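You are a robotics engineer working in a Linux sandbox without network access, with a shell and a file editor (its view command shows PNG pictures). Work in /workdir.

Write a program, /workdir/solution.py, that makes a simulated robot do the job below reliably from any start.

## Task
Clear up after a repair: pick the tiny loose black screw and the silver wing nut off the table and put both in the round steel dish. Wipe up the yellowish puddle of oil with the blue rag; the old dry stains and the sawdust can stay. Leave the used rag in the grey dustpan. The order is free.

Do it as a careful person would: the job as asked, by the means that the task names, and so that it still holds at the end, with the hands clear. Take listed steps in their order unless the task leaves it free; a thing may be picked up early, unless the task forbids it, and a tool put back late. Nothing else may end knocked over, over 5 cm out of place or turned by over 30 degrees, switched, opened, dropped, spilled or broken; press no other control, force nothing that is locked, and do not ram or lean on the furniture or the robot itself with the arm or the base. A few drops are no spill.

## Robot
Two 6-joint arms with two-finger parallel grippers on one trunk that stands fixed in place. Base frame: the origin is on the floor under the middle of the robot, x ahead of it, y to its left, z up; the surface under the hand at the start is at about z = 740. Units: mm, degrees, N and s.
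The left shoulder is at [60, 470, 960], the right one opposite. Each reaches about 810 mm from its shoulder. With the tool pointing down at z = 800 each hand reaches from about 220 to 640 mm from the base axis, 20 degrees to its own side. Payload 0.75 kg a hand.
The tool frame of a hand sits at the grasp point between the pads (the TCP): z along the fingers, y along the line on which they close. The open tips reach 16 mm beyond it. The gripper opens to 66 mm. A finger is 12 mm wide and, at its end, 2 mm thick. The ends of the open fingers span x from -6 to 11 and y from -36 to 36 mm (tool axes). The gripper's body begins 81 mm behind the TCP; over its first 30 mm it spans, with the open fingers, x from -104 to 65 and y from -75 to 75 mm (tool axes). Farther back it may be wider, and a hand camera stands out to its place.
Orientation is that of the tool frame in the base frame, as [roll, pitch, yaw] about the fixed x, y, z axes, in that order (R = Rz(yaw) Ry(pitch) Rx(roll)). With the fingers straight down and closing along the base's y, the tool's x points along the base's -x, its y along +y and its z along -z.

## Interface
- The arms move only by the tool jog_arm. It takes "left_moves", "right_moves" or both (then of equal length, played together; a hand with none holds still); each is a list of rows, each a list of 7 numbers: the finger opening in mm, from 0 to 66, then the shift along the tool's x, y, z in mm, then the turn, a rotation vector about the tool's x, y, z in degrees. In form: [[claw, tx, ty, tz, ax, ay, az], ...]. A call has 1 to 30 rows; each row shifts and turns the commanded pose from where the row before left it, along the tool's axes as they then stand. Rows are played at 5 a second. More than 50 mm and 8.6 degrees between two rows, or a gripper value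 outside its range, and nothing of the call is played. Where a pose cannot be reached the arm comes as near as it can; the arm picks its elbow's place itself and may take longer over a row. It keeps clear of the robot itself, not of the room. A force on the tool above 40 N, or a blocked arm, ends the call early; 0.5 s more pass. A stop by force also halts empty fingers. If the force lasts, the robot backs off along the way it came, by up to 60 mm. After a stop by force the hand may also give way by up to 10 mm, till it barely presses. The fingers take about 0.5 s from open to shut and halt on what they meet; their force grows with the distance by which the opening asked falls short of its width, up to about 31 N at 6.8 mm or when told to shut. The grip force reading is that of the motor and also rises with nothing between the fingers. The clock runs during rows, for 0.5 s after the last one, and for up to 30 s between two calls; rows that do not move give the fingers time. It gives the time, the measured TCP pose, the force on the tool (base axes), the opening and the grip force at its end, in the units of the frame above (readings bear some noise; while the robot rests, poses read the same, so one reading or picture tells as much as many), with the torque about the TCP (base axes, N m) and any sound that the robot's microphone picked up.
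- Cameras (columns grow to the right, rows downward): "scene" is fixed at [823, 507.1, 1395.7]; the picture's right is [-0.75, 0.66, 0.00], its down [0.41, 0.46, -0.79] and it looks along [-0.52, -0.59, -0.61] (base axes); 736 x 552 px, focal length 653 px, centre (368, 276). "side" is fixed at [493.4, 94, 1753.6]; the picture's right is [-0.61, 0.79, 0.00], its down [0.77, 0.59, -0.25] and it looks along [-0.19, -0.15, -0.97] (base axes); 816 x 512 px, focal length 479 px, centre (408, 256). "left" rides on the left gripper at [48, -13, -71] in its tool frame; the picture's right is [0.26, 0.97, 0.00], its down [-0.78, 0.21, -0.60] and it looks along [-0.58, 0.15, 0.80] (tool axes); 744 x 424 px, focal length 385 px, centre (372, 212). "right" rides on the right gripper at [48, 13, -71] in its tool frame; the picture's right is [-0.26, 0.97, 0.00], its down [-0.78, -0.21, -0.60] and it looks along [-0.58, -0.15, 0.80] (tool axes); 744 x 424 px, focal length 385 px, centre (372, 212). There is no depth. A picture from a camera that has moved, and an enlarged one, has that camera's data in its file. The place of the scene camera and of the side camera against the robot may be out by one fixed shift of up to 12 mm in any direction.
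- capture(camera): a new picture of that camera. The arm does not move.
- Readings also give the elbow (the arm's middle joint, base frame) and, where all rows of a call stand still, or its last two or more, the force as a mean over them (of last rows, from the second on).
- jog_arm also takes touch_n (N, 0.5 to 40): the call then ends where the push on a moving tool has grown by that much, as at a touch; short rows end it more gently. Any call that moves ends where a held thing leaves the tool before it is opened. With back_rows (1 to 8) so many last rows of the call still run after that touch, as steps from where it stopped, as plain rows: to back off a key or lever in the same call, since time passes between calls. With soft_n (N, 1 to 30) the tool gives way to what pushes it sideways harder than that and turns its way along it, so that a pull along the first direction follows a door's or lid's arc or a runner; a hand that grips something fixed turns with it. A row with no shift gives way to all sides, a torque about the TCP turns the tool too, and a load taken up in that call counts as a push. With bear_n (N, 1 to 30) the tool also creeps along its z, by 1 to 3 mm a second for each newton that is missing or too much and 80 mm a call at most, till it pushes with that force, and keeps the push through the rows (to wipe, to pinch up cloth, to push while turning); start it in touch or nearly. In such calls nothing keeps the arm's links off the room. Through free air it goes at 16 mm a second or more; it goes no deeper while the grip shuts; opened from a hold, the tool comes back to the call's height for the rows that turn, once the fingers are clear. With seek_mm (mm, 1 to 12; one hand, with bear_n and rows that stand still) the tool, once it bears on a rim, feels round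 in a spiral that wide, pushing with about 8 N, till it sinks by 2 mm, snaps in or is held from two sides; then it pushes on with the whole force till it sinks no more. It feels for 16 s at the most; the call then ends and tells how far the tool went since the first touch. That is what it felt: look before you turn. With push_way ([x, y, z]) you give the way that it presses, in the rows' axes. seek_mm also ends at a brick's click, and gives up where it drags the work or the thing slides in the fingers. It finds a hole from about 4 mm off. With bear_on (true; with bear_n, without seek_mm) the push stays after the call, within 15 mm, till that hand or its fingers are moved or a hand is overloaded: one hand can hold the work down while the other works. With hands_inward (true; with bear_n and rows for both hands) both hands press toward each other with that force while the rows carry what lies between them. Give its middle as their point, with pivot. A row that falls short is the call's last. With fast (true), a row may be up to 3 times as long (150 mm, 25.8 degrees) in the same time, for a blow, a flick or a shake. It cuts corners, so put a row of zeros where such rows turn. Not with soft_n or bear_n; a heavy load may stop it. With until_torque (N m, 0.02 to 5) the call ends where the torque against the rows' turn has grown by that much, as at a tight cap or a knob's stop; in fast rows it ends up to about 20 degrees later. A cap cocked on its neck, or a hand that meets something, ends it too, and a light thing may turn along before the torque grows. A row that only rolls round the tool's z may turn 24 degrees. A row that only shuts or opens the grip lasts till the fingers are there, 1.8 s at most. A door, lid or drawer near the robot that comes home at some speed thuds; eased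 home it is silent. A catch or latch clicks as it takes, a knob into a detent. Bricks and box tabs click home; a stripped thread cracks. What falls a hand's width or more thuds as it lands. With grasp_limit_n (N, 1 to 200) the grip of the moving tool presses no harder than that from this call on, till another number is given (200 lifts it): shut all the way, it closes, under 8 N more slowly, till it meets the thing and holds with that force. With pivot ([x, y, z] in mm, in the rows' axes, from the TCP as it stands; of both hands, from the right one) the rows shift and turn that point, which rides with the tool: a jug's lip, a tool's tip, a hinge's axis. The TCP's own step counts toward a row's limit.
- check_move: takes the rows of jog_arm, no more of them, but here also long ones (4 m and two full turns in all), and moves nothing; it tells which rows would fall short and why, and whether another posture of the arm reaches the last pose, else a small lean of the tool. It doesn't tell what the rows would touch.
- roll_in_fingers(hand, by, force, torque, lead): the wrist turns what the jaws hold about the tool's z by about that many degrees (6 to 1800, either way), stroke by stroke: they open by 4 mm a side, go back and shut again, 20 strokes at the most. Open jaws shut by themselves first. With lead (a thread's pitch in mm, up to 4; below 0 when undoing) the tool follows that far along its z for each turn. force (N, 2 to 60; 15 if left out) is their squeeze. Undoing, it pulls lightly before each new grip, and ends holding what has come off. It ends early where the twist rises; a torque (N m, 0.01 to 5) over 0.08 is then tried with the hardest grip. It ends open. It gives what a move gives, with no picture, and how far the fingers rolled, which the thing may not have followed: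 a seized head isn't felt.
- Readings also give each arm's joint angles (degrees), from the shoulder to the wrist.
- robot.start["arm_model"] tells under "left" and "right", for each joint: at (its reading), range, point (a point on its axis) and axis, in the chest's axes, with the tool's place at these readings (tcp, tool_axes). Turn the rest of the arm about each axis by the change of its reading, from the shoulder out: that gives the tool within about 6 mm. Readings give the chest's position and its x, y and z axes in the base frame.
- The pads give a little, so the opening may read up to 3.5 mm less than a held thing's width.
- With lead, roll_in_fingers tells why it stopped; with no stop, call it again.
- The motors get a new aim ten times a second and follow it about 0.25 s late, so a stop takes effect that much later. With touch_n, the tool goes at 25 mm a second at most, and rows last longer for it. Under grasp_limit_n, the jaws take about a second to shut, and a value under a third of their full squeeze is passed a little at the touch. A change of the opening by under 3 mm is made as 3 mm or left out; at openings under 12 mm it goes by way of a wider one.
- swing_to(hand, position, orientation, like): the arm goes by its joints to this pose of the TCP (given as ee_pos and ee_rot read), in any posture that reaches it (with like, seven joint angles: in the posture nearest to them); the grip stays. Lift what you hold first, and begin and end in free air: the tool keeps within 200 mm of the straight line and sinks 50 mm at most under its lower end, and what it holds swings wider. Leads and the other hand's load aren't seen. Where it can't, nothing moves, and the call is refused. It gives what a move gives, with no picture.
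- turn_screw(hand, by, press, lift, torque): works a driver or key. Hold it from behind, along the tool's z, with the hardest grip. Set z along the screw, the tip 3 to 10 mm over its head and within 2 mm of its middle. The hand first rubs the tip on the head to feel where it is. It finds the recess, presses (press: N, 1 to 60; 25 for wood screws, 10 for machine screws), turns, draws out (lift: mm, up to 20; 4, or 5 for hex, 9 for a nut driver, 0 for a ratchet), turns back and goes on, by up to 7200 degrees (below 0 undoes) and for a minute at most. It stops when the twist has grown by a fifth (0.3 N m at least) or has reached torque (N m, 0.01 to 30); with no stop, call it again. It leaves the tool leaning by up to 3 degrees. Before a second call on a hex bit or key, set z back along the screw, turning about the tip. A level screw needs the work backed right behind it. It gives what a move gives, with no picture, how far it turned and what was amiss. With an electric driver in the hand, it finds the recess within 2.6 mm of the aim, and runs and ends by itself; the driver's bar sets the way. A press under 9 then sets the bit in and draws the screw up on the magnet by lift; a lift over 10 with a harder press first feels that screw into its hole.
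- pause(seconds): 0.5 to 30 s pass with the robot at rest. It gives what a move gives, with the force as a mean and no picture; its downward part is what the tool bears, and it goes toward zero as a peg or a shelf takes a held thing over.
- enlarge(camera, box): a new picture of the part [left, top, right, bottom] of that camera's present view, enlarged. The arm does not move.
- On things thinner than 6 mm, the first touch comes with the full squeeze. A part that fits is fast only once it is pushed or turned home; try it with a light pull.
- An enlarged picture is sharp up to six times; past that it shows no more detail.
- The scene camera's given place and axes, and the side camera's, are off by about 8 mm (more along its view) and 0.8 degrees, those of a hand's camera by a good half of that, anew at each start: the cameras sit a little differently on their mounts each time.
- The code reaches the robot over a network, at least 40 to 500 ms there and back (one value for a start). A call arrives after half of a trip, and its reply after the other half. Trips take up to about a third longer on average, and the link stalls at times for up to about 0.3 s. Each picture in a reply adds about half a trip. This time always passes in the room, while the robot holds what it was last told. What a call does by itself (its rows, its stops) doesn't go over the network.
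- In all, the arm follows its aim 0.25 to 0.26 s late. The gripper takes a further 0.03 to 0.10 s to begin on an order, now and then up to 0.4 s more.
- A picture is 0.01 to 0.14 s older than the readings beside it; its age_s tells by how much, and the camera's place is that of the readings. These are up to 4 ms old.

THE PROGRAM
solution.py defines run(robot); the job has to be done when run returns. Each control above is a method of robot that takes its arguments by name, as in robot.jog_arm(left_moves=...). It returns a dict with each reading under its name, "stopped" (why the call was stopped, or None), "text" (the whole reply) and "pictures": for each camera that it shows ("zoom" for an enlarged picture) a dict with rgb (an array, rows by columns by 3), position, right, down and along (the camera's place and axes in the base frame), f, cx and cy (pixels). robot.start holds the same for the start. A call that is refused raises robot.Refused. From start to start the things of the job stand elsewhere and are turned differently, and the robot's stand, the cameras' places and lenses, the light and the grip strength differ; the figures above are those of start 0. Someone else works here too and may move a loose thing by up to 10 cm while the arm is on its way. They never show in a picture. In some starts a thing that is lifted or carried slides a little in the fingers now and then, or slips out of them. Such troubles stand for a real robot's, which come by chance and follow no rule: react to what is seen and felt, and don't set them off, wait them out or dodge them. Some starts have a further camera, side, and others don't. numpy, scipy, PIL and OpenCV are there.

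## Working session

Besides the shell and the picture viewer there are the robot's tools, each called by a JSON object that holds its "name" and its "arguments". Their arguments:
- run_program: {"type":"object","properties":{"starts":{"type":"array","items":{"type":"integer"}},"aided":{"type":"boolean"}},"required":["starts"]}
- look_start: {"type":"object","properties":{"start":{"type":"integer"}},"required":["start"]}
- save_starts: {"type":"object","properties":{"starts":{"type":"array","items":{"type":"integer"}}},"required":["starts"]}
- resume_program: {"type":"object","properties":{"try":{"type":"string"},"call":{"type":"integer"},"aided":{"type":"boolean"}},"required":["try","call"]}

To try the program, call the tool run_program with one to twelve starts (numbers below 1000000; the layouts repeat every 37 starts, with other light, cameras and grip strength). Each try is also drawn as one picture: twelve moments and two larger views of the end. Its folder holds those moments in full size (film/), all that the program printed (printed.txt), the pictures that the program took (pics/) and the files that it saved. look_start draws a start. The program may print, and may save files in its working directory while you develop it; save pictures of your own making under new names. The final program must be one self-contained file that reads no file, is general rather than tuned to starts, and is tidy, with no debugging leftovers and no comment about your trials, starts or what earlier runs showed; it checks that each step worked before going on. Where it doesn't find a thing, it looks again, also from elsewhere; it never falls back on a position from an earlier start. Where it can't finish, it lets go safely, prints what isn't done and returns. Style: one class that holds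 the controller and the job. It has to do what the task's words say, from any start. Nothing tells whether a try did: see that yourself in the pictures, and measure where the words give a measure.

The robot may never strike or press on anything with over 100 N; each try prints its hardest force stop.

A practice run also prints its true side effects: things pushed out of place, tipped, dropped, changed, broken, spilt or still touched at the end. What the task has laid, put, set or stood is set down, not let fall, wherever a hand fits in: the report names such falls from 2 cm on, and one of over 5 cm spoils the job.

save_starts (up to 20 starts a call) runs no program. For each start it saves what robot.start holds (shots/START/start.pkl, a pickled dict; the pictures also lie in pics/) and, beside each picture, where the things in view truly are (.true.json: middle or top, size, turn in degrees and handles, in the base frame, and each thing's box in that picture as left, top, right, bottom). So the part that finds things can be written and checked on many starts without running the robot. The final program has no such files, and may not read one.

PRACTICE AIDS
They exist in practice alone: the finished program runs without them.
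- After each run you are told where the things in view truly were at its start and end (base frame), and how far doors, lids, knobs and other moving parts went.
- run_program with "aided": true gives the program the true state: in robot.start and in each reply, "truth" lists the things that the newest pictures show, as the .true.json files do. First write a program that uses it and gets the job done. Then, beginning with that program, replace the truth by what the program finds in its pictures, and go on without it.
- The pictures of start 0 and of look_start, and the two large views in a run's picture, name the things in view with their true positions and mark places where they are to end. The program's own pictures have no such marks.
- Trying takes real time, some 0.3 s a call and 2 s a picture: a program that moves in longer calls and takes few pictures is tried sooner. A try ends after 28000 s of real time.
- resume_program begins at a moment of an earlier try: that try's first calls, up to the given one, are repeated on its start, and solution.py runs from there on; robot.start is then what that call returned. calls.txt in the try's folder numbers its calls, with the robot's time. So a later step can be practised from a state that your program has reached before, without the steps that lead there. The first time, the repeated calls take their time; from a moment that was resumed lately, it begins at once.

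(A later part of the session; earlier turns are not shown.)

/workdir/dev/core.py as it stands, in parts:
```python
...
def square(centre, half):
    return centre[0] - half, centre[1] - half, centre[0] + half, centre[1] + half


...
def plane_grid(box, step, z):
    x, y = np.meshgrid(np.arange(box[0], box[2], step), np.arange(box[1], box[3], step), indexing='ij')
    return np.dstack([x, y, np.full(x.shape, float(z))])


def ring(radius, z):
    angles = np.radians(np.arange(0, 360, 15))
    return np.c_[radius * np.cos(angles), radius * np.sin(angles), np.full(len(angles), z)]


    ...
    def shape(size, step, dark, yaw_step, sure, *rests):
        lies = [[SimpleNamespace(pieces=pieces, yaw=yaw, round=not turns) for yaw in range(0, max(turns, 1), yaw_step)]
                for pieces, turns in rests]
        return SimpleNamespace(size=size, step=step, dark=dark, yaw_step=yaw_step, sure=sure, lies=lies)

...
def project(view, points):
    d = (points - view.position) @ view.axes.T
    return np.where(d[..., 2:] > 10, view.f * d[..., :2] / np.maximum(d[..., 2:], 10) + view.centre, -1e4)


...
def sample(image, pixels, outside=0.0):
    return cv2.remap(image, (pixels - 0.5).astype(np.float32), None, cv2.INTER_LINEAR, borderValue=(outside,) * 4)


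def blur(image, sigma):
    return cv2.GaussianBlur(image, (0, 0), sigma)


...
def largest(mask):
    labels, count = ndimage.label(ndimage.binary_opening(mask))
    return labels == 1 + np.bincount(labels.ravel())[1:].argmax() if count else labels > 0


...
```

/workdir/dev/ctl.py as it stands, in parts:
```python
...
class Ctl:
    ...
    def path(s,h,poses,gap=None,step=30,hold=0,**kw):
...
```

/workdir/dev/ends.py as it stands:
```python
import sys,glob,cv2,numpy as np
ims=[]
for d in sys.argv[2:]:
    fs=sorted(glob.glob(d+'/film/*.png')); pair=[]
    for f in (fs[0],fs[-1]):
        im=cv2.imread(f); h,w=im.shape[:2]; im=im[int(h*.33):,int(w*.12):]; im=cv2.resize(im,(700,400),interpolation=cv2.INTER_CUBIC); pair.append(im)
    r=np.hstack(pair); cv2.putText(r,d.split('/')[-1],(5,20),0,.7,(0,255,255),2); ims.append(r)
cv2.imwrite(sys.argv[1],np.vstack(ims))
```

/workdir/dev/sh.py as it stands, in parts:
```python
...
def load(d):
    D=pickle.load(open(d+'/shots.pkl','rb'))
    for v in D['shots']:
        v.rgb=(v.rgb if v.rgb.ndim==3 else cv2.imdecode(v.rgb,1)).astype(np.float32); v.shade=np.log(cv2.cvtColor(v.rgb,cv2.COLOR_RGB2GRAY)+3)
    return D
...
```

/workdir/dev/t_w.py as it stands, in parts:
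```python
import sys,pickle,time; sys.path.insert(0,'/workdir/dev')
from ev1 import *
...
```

View /workdir/view/a.png

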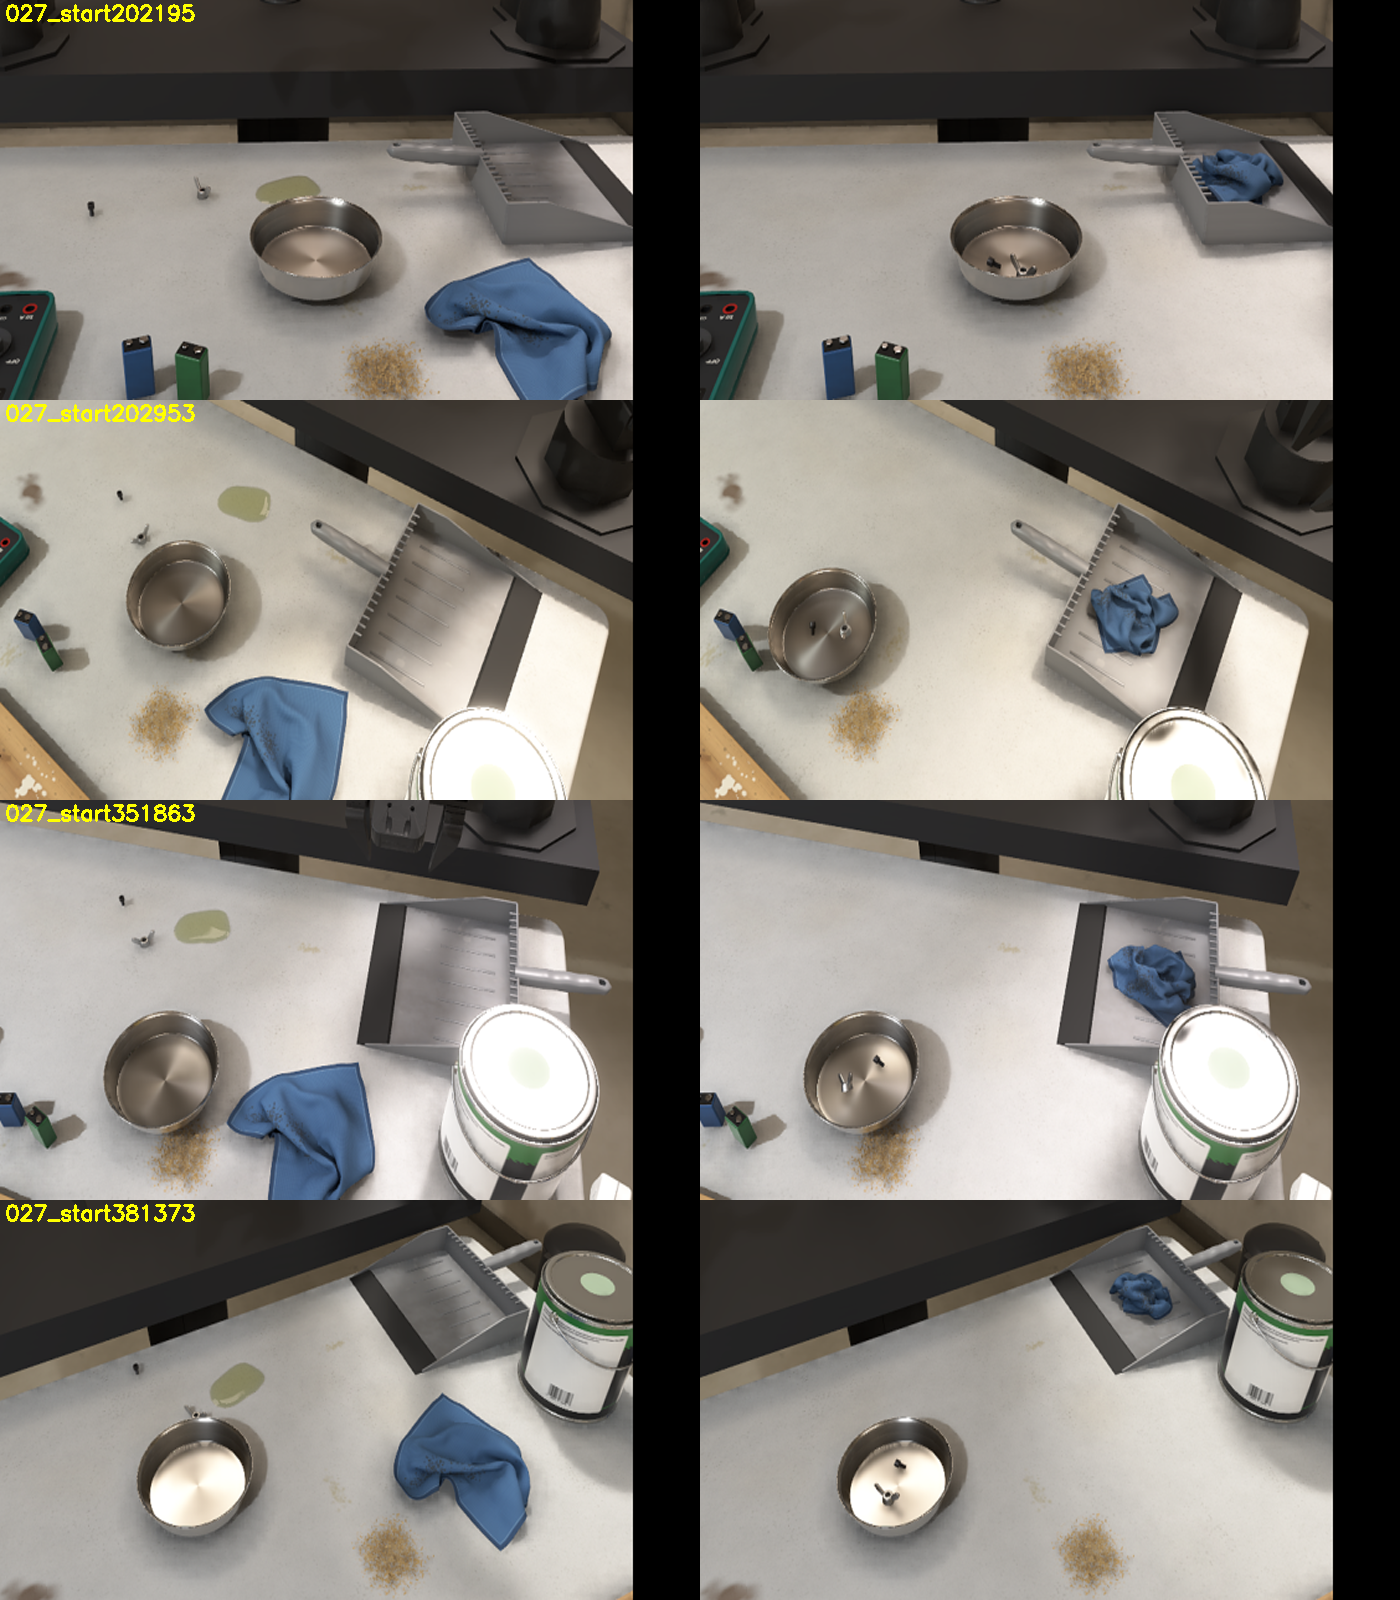

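View /workdir/view/b.png

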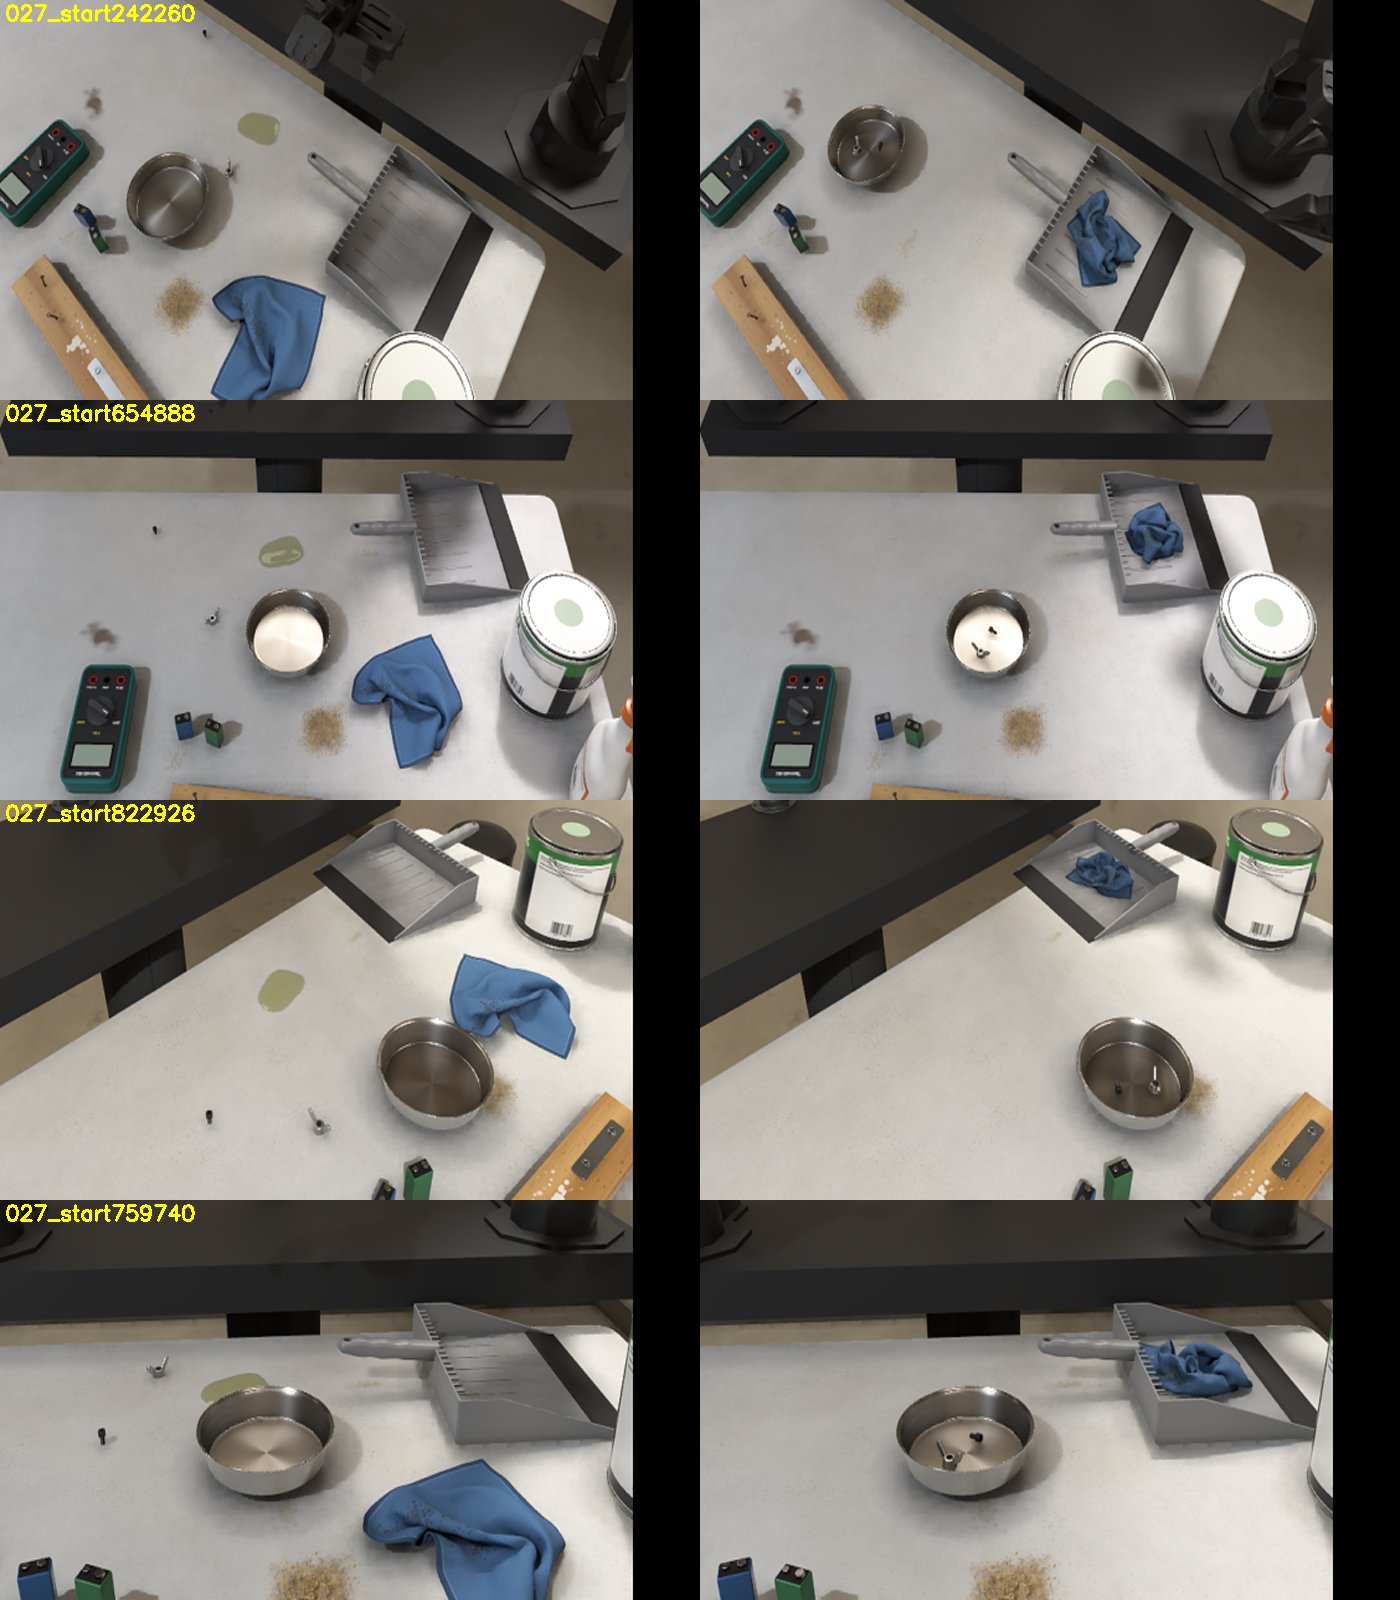

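{"name": "run_program", "arguments": {"starts": [249390,221366,838444,239833,465754,363342,27236,439018]}}

```text
start 249390: the program ran to its end; ended at 312 s after 310 calls; force stops 0; side effects: none; picture: runs/028_start249390/film.png
truly, at the start (base frame, mm): hex socket screw middle [321.0, -179.0, 748.0], turned -50.0 degrees; steel parts dish middle [530.0, 50.0, 761.0], turned -90.0 degrees; wing nut middle [424.0, 23.0, 750.0], turned -145.0 degrees; shop rag middle [597.0, 287.0, 751.0], its own corners [[625.0, 314.0, 741.0], [697.0, 254.0, 741.0], [606.0, 178.0, 765.0], [480.0, 330.0, 741.0]], 54% lying open; dustpan top [327.0, 373.0, 745.0], turned -94.0 degrees; lid middle [550.0, 520.0, 899.0], turned -90.0 degrees; dustpan middle [330.0, 411.0, 772.0], turned -94.0 degrees; paint tin middle [550.0, 520.0, 818.0], turned -90.0 degrees; degreaser bottle middle [730.0, 550.0, 875.0], turned 160.0 degrees
truly, at the end (base frame, mm): hex socket screw middle [513.0, 58.0, 758.0], turned -31.0 degrees; steel parts dish middle [530.0, 50.0, 761.0], turned -90.0 degrees; wing nut middle [548.0, 66.0, 764.0], turned 143.0 degrees; shop rag middle [325.0, 373.0, 756.0], its own corners [[307.0, 436.0, 744.0], [351.0, 336.0, 745.0], [337.0, 348.0, 745.0], [228.0, 355.0, 746.0]], 26% lying open; dustpan top [327.0, 373.0, 745.0], turned -94.0 degrees; lid middle [550.0, 520.0, 899.0], turned -90.0 degrees; dustpan middle [330.0, 411.0, 772.0], turned -94.0 degrees; paint tin middle [550.0, 520.0, 818.0], turned -90.0 degrees
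truly, parts that move: multimeter dial turns from -60 (shut) to 60 (open) degrees: -60 at the start, -60 to -60 on the way, -60 at the end; degreaser bottle trigger turns from 0 (shut) to 20 (open) degrees: -0 at the start, -0 to -0 on the way, -0 at the end
Done.

start 221366: the program ran to its end; ended at 265 s after 259 calls; force stops 0; side effects: none; picture: runs/028_start221366/film.png
truly, at the start (base frame, mm): hex socket screw middle [387.0, -209.0, 748.0], turned -30.0 degrees; steel parts dish middle [587.0, -20.0, 761.0], turned 2.0 degrees; wing nut middle [480.0, -27.0, 750.0], turned 42.0 degrees; shop rag middle [647.0, 187.0, 751.0], its own corners [[675.0, 214.0, 741.0], [747.0, 154.0, 741.0], [656.0, 79.0, 765.0], [529.0, 230.0, 741.0]], 54% lying open; dustpan top [338.0, 363.0, 745.0], turned -92.0 degrees; lid middle [600.0, 420.0, 899.0], turned -90.0 degrees; dustpan middle [340.0, 401.0, 772.0], turned -92.0 degrees; paint tin middle [600.0, 420.0, 818.0], turned -90.0 degrees; degreaser bottle middle [780.0, 450.0, 875.0], turned 160.0 degrees
truly, at the end (base frame, mm): hex socket screw middle [570.0, -7.0, 758.0], turned -24.0 degrees; steel parts dish middle [587.0, -20.0, 761.0], turned 2.0 degrees; wing nut middle [609.0, -34.0, 764.0], turned 46.0 degrees; shop rag middle [324.0, 376.0, 756.0], its own corners [[288.0, 356.0, 746.0], [329.0, 426.0, 744.0], [306.0, 326.0, 745.0], [247.0, 387.0, 745.0]], 21% lying open; dustpan top [338.0, 363.0, 745.0], turned -93.0 degrees; dustpan middle [340.0, 401.0, 772.0], turned -93.0 degrees; lid middle [600.0, 420.0, 899.0], turned -90.0 degrees; paint tin middle [600.0, 420.0, 818.0], turned -90.0 degrees
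truly, parts that move: multimeter dial turns from -60 (shut) to 60 (open) degrees: -60 at the start, -60 to -60 on the way, -60 at the end; degreaser bottle trigger turns from 0 (shut) to 20 (open) degrees: -0 at the start, -0 to -0 on the way, -0 at the end
Done.

start 838444: the program ran to its end; ended at 371 s after 273 calls; force stops 0; side effects: none; picture: runs/028_start838444/film.png
truly, at the start (base frame, mm): hex socket screw middle [246.0, -254.0, 748.0], turned -72.0 degrees; steel parts dish middle [595.0, -63.0, 761.0], turned -176.0 degrees; wing nut middle [453.0, -176.0, 750.0], turned 91.0 degrees; shop rag middle [647.0, 187.0, 751.0], its own corners [[675.0, 214.0, 741.0], [747.0, 154.0, 741.0], [656.0, 78.0, 765.0], [529.0, 230.0, 741.0]], 54% lying open; dustpan top [380.0, 290.0, 745.0], turned 90.0 degrees; dustpan middle [380.0, 252.0, 772.0], turned 90.0 degrees; lid middle [600.0, 420.0, 899.0], turned -90.0 degrees
truly, at the end (base frame, mm): hex socket screw middle [575.0, -46.0, 758.0], turned -40.0 degrees; steel parts dish middle [595.0, -63.0, 761.0], turned -176.0 degrees; wing nut middle [612.0, -78.0, 764.0], turned 49.0 degrees; shop rag middle [370.0, 299.0, 755.0], its own corners [[356.0, 328.0, 746.0], [418.0, 277.0, 746.0], [305.0, 265.0, 748.0], [326.0, 367.0, 746.0]], 22% lying open; dustpan top [380.0, 290.0, 745.0], turned 90.0 degrees; lid middle [600.0, 420.0, 899.0], turned -90.0 degrees; dustpan middle [380.0, 252.0, 772.0], turned 90.0 degrees; paint tin middle [600.0, 420.0, 818.0], turned -90.0 degrees
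truly, parts that move: multimeter dial turns from -60 (shut) to 60 (open) degrees: -60 at the start, -60 to -60 on the way, -60 at the end; degreaser bottle trigger turns from 0 (shut) to 20 (open) degrees: -0 at the start, -0 to -0 on the way, -0 at the end
Done.

start 239833: the program ran to its end; ended at 297 s after 312 calls; force stops 0; side effects: none; picture: runs/028_start239833/film.png
truly, at the start (base frame, mm): hex socket screw middle [415.0, -193.0, 748.0], turned 169.0 degrees; steel parts dish middle [574.0, -61.0, 761.0], turned -165.0 degrees; wing nut middle [444.0, -48.0, 750.0], turned -39.0 degrees; shop rag middle [647.0, 237.0, 751.0], its own corners [[675.0, 264.0, 741.0], [747.0, 204.0, 741.0], [656.0, 128.0, 765.0], [530.0, 280.0, 741.0]], 54% lying open; dustpan top [346.0, 339.0, 745.0], turned 94.0 degrees; dustpan middle [349.0, 301.0, 772.0], turned 94.0 degrees; lid middle [600.0, 470.0, 899.0], turned -90.0 degrees; paint tin middle [600.0, 470.0, 818.0], turned -90.0 degrees
truly, at the end (base frame, mm): hex socket screw middle [560.0, -48.0, 758.0], turned -43.0 degrees; steel parts dish middle [574.0, -61.0, 761.0], turned -165.0 degrees; wing nut middle [606.0, -63.0, 764.0], turned 36.0 degrees; shop rag middle [357.0, 342.0, 757.0], its own corners [[338.0, 374.0, 745.0], [430.0, 356.0, 746.0], [300.0, 284.0, 747.0], [306.0, 397.0, 748.0]], 26% lying open; dustpan top [346.0, 339.0, 745.0], turned 94.0 degrees; lid middle [600.0, 470.0, 899.0], turned -90.0 degrees; dustpan middle [349.0, 301.0, 772.0], turned 94.0 degrees; paint tin middle [600.0, 470.0, 818.0], turned -90.0 degrees
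truly, parts that move: multimeter dial turns from -60 (shut) to 60 (open) degrees: -60 at the start, -60 to -60 on the way, -60 at the end; degreaser bottle trigger turns from 0 (shut) to 20 (open) degrees: -0 at the start, -0 to -0 on the way, -0 at the end
Done.

start 465754: the program ran to its end; ended at 257 s after 253 calls; force stops 0; side effects: none; picture: runs/028_start465754/film.png
truly, at the start (base frame, mm): hex socket screw middle [437.0, -126.0, 748.0], turned 103.0 degrees; steel parts dish middle [581.0, -39.0, 761.0], turned -173.0 degrees; wing nut middle [462.0, -60.0, 750.0], turned -160.0 degrees; shop rag middle [647.0, 237.0, 751.0], its own corners [[675.0, 264.0, 741.0], [747.0, 204.0, 741.0], [656.0, 129.0, 765.0], [529.0, 280.0, 741.0]], 54% lying open; dustpan top [370.0, 414.0, 745.0], turned -91.0 degrees; dustpan middle [371.0, 452.0, 772.0], turned -91.0 degrees; lid middle [600.0, 470.0, 899.0], turned -90.0 degrees; paint tin middle [600.0, 470.0, 818.0], turned -90.0 degrees
truly, at the end (base frame, mm): hex socket screw middle [564.0, -25.0, 758.0], turned 118.0 degrees; steel parts dish middle [581.0, -39.0, 761.0], turned -173.0 degrees; wing nut middle [604.0, -55.0, 764.0], turned -132.0 degrees; shop rag middle [373.0, 414.0, 757.0], its own corners [[363.0, 416.0, 745.0], [430.0, 489.0, 745.0], [369.0, 373.0, 745.0], [292.0, 382.0, 745.0]], 24% lying open; dustpan top [370.0, 414.0, 745.0], turned -91.0 degrees; dustpan middle [371.0, 452.0, 772.0], turned -91.0 degrees; lid middle [600.0, 470.0, 899.0], turned -90.0 degrees; paint tin middle [600.0, 470.0, 818.0], turned -90.0 degrees
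truly, parts that move: multimeter dial turns from -60 (shut) to 60 (open) degrees: -60 at the start, -60 to -60 on the way, -60 at the end; degreaser bottle trigger turns from 0 (shut) to 20 (open) degrees: -0 at the start, -0 to -0 on the way, -0 at the end
Done.

start 363342: the program ran to its end; ended at 302 s after 290 calls; force stops 0; side effects: none; picture: runs/028_start363342/film.png
truly, at the start (base frame, mm): hex socket screw middle [282.0, -156.0, 748.0], turned -124.0 degrees; steel parts dish middle [507.0, 18.0, 761.0], turned 18.0 degrees; wing nut middle [371.0, -86.0, 750.0], turned 90.0 degrees; shop rag middle [597.0, 237.0, 751.0], its own corners [[625.0, 264.0, 741.0], [697.0, 204.0, 741.0], [606.0, 128.0, 765.0], [480.0, 280.0, 741.0]], 54% lying open; dustpan top [330.0, 340.0, 745.0], turned 90.0 degrees; dustpan middle [330.0, 302.0, 772.0], turned 90.0 degrees; lid middle [550.0, 470.0, 899.0], turned -90.0 degrees; nine-volt battery middle [650.0, -150.0, 764.0], turned -76.0 degrees; nine-volt battery middle [660.0, -100.0, 764.0], turned -111.0 degrees; paint tin middle [550.0, 470.0, 818.0], turned -90.0 degrees; multimeter dial middle [636.0, -290.0, 779.0], turned to -60.0 degrees (shut -60.0, open 60.0); multimeter middle [650.0, -290.0, 757.0], turned -90.0 degrees
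truly, at the end (base frame, mm): hex socket screw middle [495.0, 26.0, 758.0], turned -161.0 degrees; steel parts dish middle [507.0, 18.0, 761.0], turned 18.0 degrees; wing nut middle [540.0, 26.0, 764.0], turned 47.0 degrees; shop rag middle [322.0, 326.0, 757.0], its own corners [[310.0, 321.0, 745.0], [388.0, 375.0, 746.0], [331.0, 299.0, 744.0], [236.0, 301.0, 745.0]], 23% lying open; dustpan top [330.0, 340.0, 745.0], turned 90.0 degrees; lid middle [550.0, 470.0, 899.0], turned -90.0 degrees; dustpan middle [330.0, 302.0, 772.0], turned 90.0 degrees; paint tin middle [550.0, 470.0, 818.0], turned -90.0 degrees
truly, parts that move: multimeter dial turns from -60 (shut) to 60 (open) degrees: -60 at the start, -60 to -60 on the way, -60 at the end; degreaser bottle trigger turns from 0 (shut) to 20 (open) degrees: -0 at the start, -0 to -0 on the way, -0 at the end
Done.

start 27236: the program ran to its end; ended at 442 s after 355 calls; force stops 0; side effects: none; picture: runs/028_start27236/film.png
truly, at the start (base frame, mm): hex socket screw middle [398.0, -139.0, 748.0], turned 177.0 degrees; steel parts dish middle [627.0, 67.0, 761.0], turned -77.0 degrees; wing nut middle [451.0, -78.0, 750.0], turned -151.0 degrees; shop rag middle [597.0, 287.0, 751.0], its own corners [[625.0, 314.0, 741.0], [697.0, 254.0, 741.0], [606.0, 179.0, 765.0], [479.0, 330.0, 741.0]], 54% lying open; dustpan top [321.0, 342.0, 745.0], turned 90.0 degrees; dustpan middle [321.0, 304.0, 772.0], turned 90.0 degrees; nine-volt battery middle [650.0, -100.0, 764.0], turned -76.0 degrees; nine-volt battery middle [660.0, -50.0, 764.0], turned -111.0 degrees; lid middle [550.0, 520.0, 899.0], turned -90.0 degrees; multimeter dial middle [636.0, -240.0, 779.0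], turned to -60.0 degrees (shut -60.0, open 60.0); multimeter middle [650.0, -240.0, 757.0], turned -90.0 degrees; paint tin middle [550.0, 520.0, 818.0], turned -90.0 degrees
truly, at the end (base frame, mm): hex socket screw middle [631.0, 84.0, 758.0], turned -113.0 degrees; steel parts dish middle [627.0, 67.0, 761.0], turned -77.0 degrees; wing nut middle [613.0, 45.0, 764.0], turned -34.0 degrees; shop rag middle [320.0, 340.0, 755.0], its own corners [[309.0, 382.0, 749.0], [380.0, 338.0, 745.0], [291.0, 322.0, 744.0], [248.0, 381.0, 747.0]], 25% lying open; dustpan top [321.0, 342.0, 745.0], turned 90.0 degrees; lid middle [550.0, 520.0, 899.0], turned -90.0 degrees; dustpan middle [321.0, 304.0, 772.0], turned 90.0 degrees; paint tin middle [550.0, 520.0, 818.0], turned -90.0 degrees
truly, parts that move: multimeter dial turns from -60 (shut) to 60 (open) degrees: -60 at the start, -60 to -60 on the way, -60 at the end; degreaser bottle trigger turns from 0 (shut) to 20 (open) degrees: -0 at the start, -0 to -0 on the way, -0 at the end
Done.

start 439018: the program ran to its end; ended at 371 s after 304 calls; force stops 0; side effects: none; picture: runs/028_start439018/film.png
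truly, at the start (base frame, mm): hex socket screw middle [279.0, -270.0, 748.0], turned -20.0 degrees; steel parts dish middle [534.0, -6.0, 761.0], turned 94.0 degrees; wing nut middle [472.0, -121.0, 750.0], turned -171.0 degrees; shop rag middle [647.0, 187.0, 751.0], its own corners [[675.0, 214.0, 741.0], [747.0, 154.0, 741.0], [656.0, 78.0, 765.0], [529.0, 230.0, 741.0]], 54% lying open; dustpan top [353.0, 243.0, 745.0], turned -84.0 degrees; dustpan middle [349.0, 280.0, 772.0], turned -84.0 degrees; lid middle [600.0, 420.0, 899.0], turned -90.0 degrees; paint tin middle [600.0, 420.0, 818.0], turned -90.0 degrees
truly, at the end (base frame, mm): hex socket screw middle [513.0, 0.0, 758.0], turned 0.0 degrees; steel parts dish middle [534.0, -6.0, 761.0], turned 93.0 degrees; wing nut middle [568.0, -5.0, 764.0], turned -137.0 degrees; shop rag middle [361.0, 244.0, 756.0], its own corners [[360.0, 288.0, 744.0], [446.0, 241.0, 746.0], [340.0, 250.0, 744.0], [331.0, 305.0, 744.0]], 24% lying open; dustpan top [353.0, 243.0, 745.0], turned -84.0 degrees; lid middle [600.0, 420.0, 899.0], turned -90.0 degrees; dustpan middle [349.0, 280.0, 772.0], turned -84.0 degrees; paint tin middle [600.0, 420.0, 818.0], turned -90.0 degrees
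truly, parts that move: multimeter dial turns from -60 (shut) to 60 (open) degrees: -60 at the start, -60 to -60 on the way, -60 at the end; degreaser bottle trigger turns from 0 (shut) to 20 (open) degrees: -0 at the start, -0 to -0 on the way, -0 at the end
Done.
```

```bash
cd /workdir; python dev/ends.py view/a.png runs/028_start{249390,221366,838444,239833}; python dev/ends.py view/b.png runs/028_start{465754,363342,27236,439018}; cat runs/028_start439018/pics/$(ls runs/028_start439018/pics | grep zoom.json | tail -1); grep -v -E "jog_arm$|enlarge$|capture$|swing_to$" runs/02[78]*/calls.txt | head
```

```text
{"position": [266.6, -535.8, 1112.6], "right": [-0.8325, 0.5507, 0.0607], "down": [0.3097, 0.3716, 0.8752], "along": [0.4594, 0.7474, -0.4799], "f": 2954.4, "cx": -11.3, "cy": 675.2, "age_s": 0.016}
```

View /workdir/view/a.png

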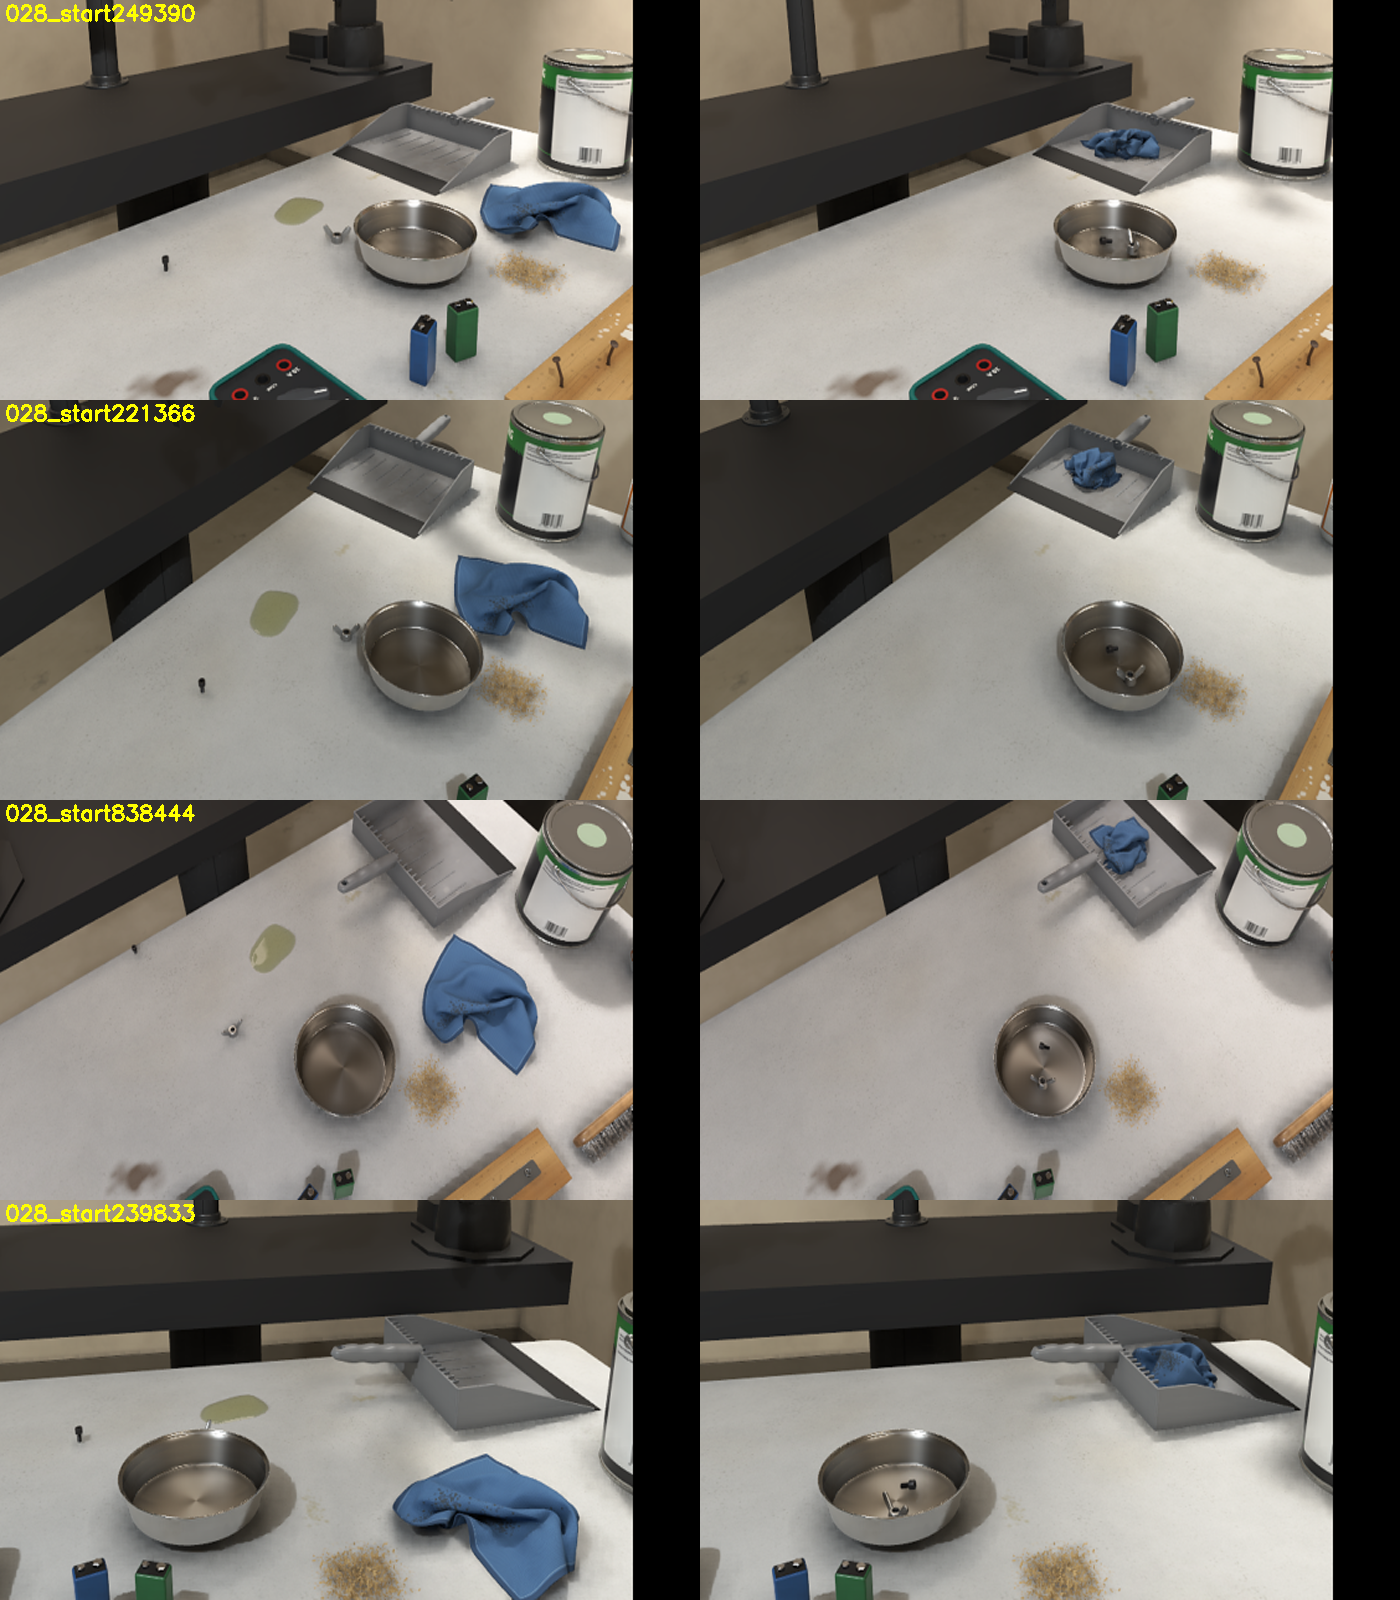

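View /workdir/view/b.png

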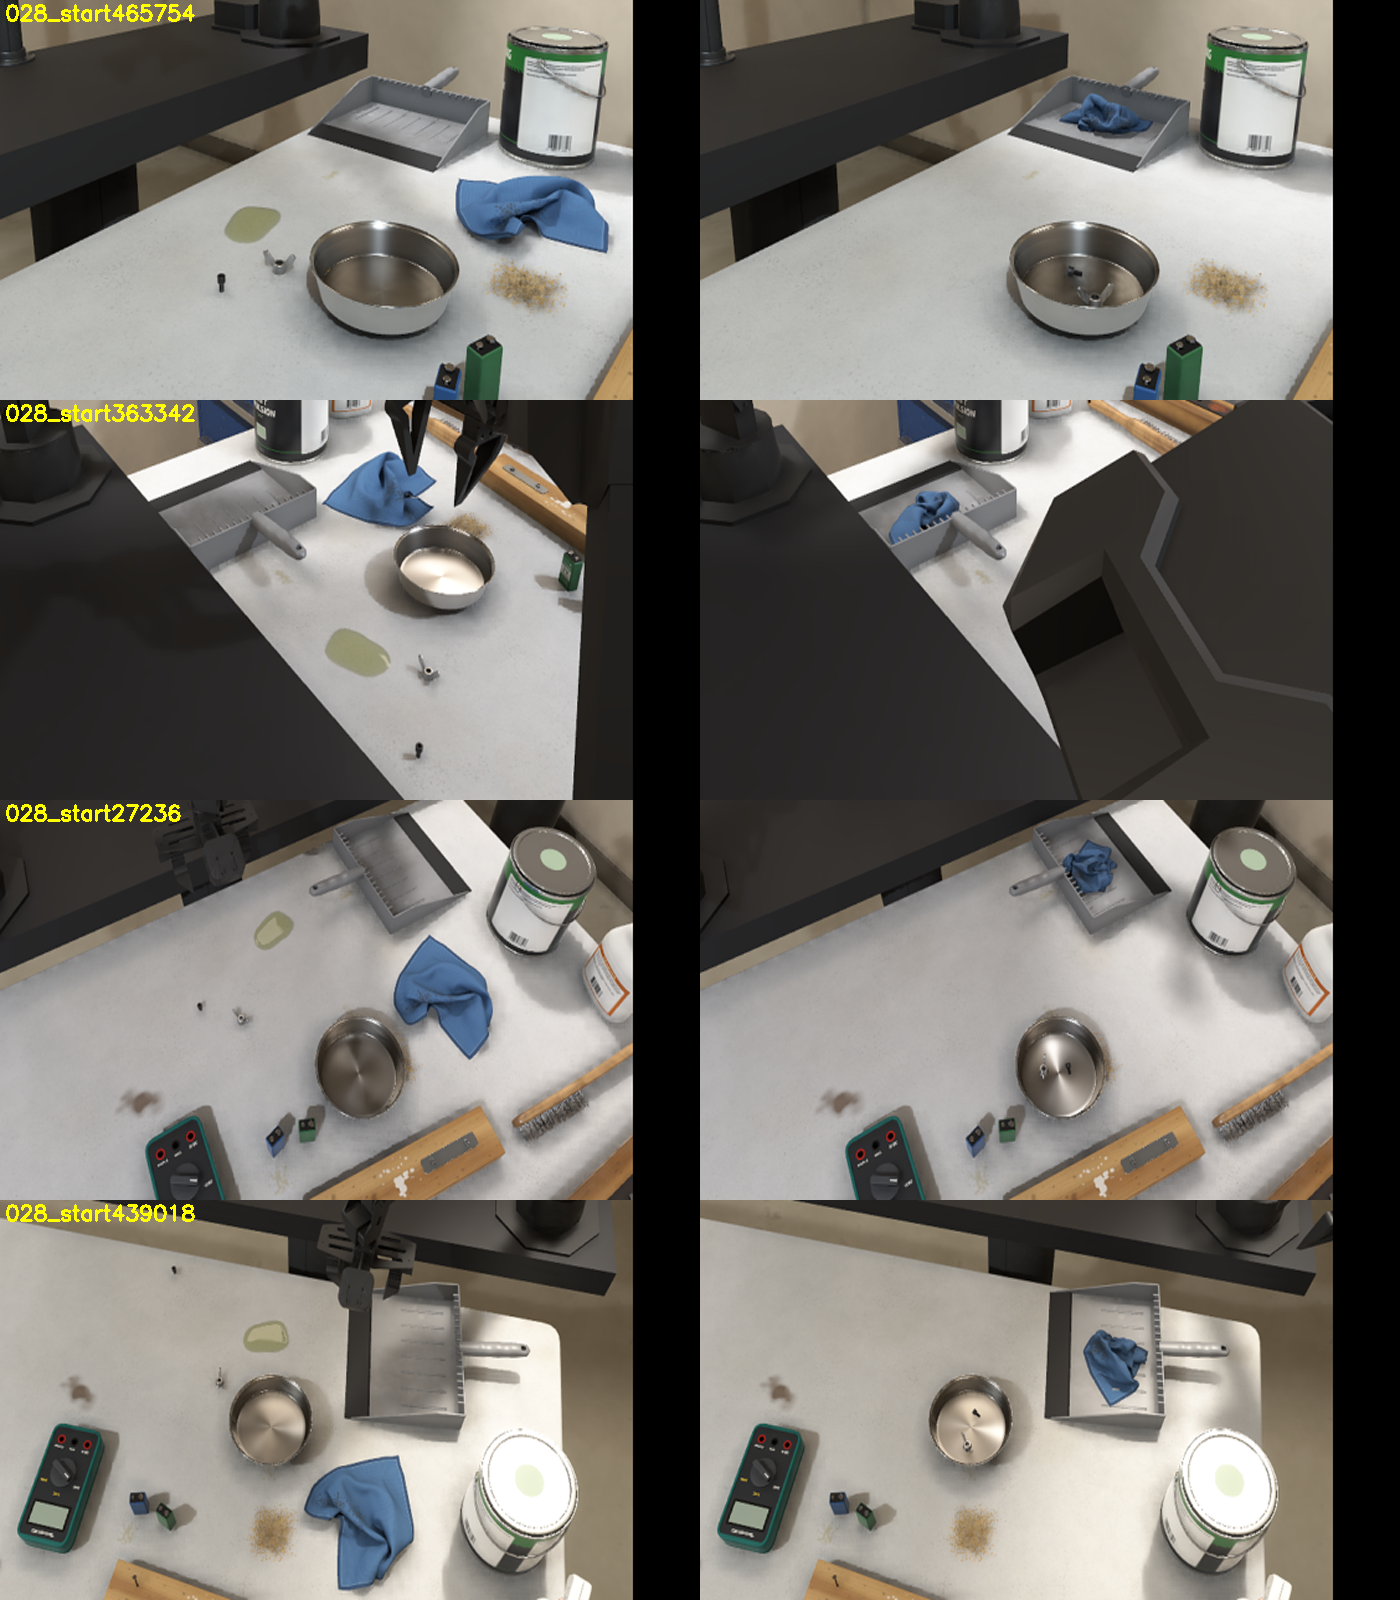

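```bash
cd /workdir; cat > dev/oil3.py <<'E'
import sys,glob,json,cv2,numpy as np
sys.path.insert(0,'/workdir/dev'); import core as C
from types import SimpleNamespace as N
def view(f):
    j=json.load(open(f[:-4]+'.json')); return N(rgb=cv2.imread(f).astype(np.float32),position=np.array(j['position']),axes=np.array([j['right'],j['down'],j['along']]),f=j['f'],centre=np.array([j['cx'],j['cy']]))
rows=[]
for d in sys.argv[2:]:
    fs=sorted(glob.glob(d+'/pics/*.png'),key=lambda f:int(f.split('/')[-1].split('_')[0]))
    first=view([f for f in fs if f.endswith(('side.png','scene.png'))][1])
    g=C.plane_grid((220,-200,480,180),2,740); im=C.sample(C.blur(first.rgb,1),C.project(first,g)); b,gr,r=np.moveaxis(np.log(im+3)-np.log(np.median(im.reshape(-1,3),0)+3),2,0)
    m=C.largest((gr-b-1.5*np.maximum(r-gr,0)>.17)&(gr>-.8)); c=g[m].mean(0)
    g=C.plane_grid(C.square(c,80),.8,740); ims=[C.sample(first.rgb,C.project(first,g))]; ids=[]
    for f in fs[::-1]:
        v=view(f); p=C.project(v,c+C.ring(55,0))
        if (p>0).all() and (p<v.rgb.shape[1::-1]).all():
            ims.append(C.sample(v.rgb,C.project(v,g))); ids.append(f.split('/')[-1][:3])
            if len(ims)==7: break
    ims=[np.clip(i,0,255).astype(np.uint8) for i in ims]
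    for i,t in zip(ims,[d.split('start')[1]+' /'+fs[-1].split('/')[-1][:3]]+ids): cv2.putText(i,t,(5,15),0,.5,(0,0,255),1)
    rows.append(np.hstack(ims+[0*ims[0]]*(7-len(ims))))
cv2.imwrite(sys.argv[1],np.vstack(rows))
E
python dev/oil3.py view/a.png runs/028_start363342 runs/027_start202195 runs/027_start759740 runs/028_start239833
```

```text
(no output)
```

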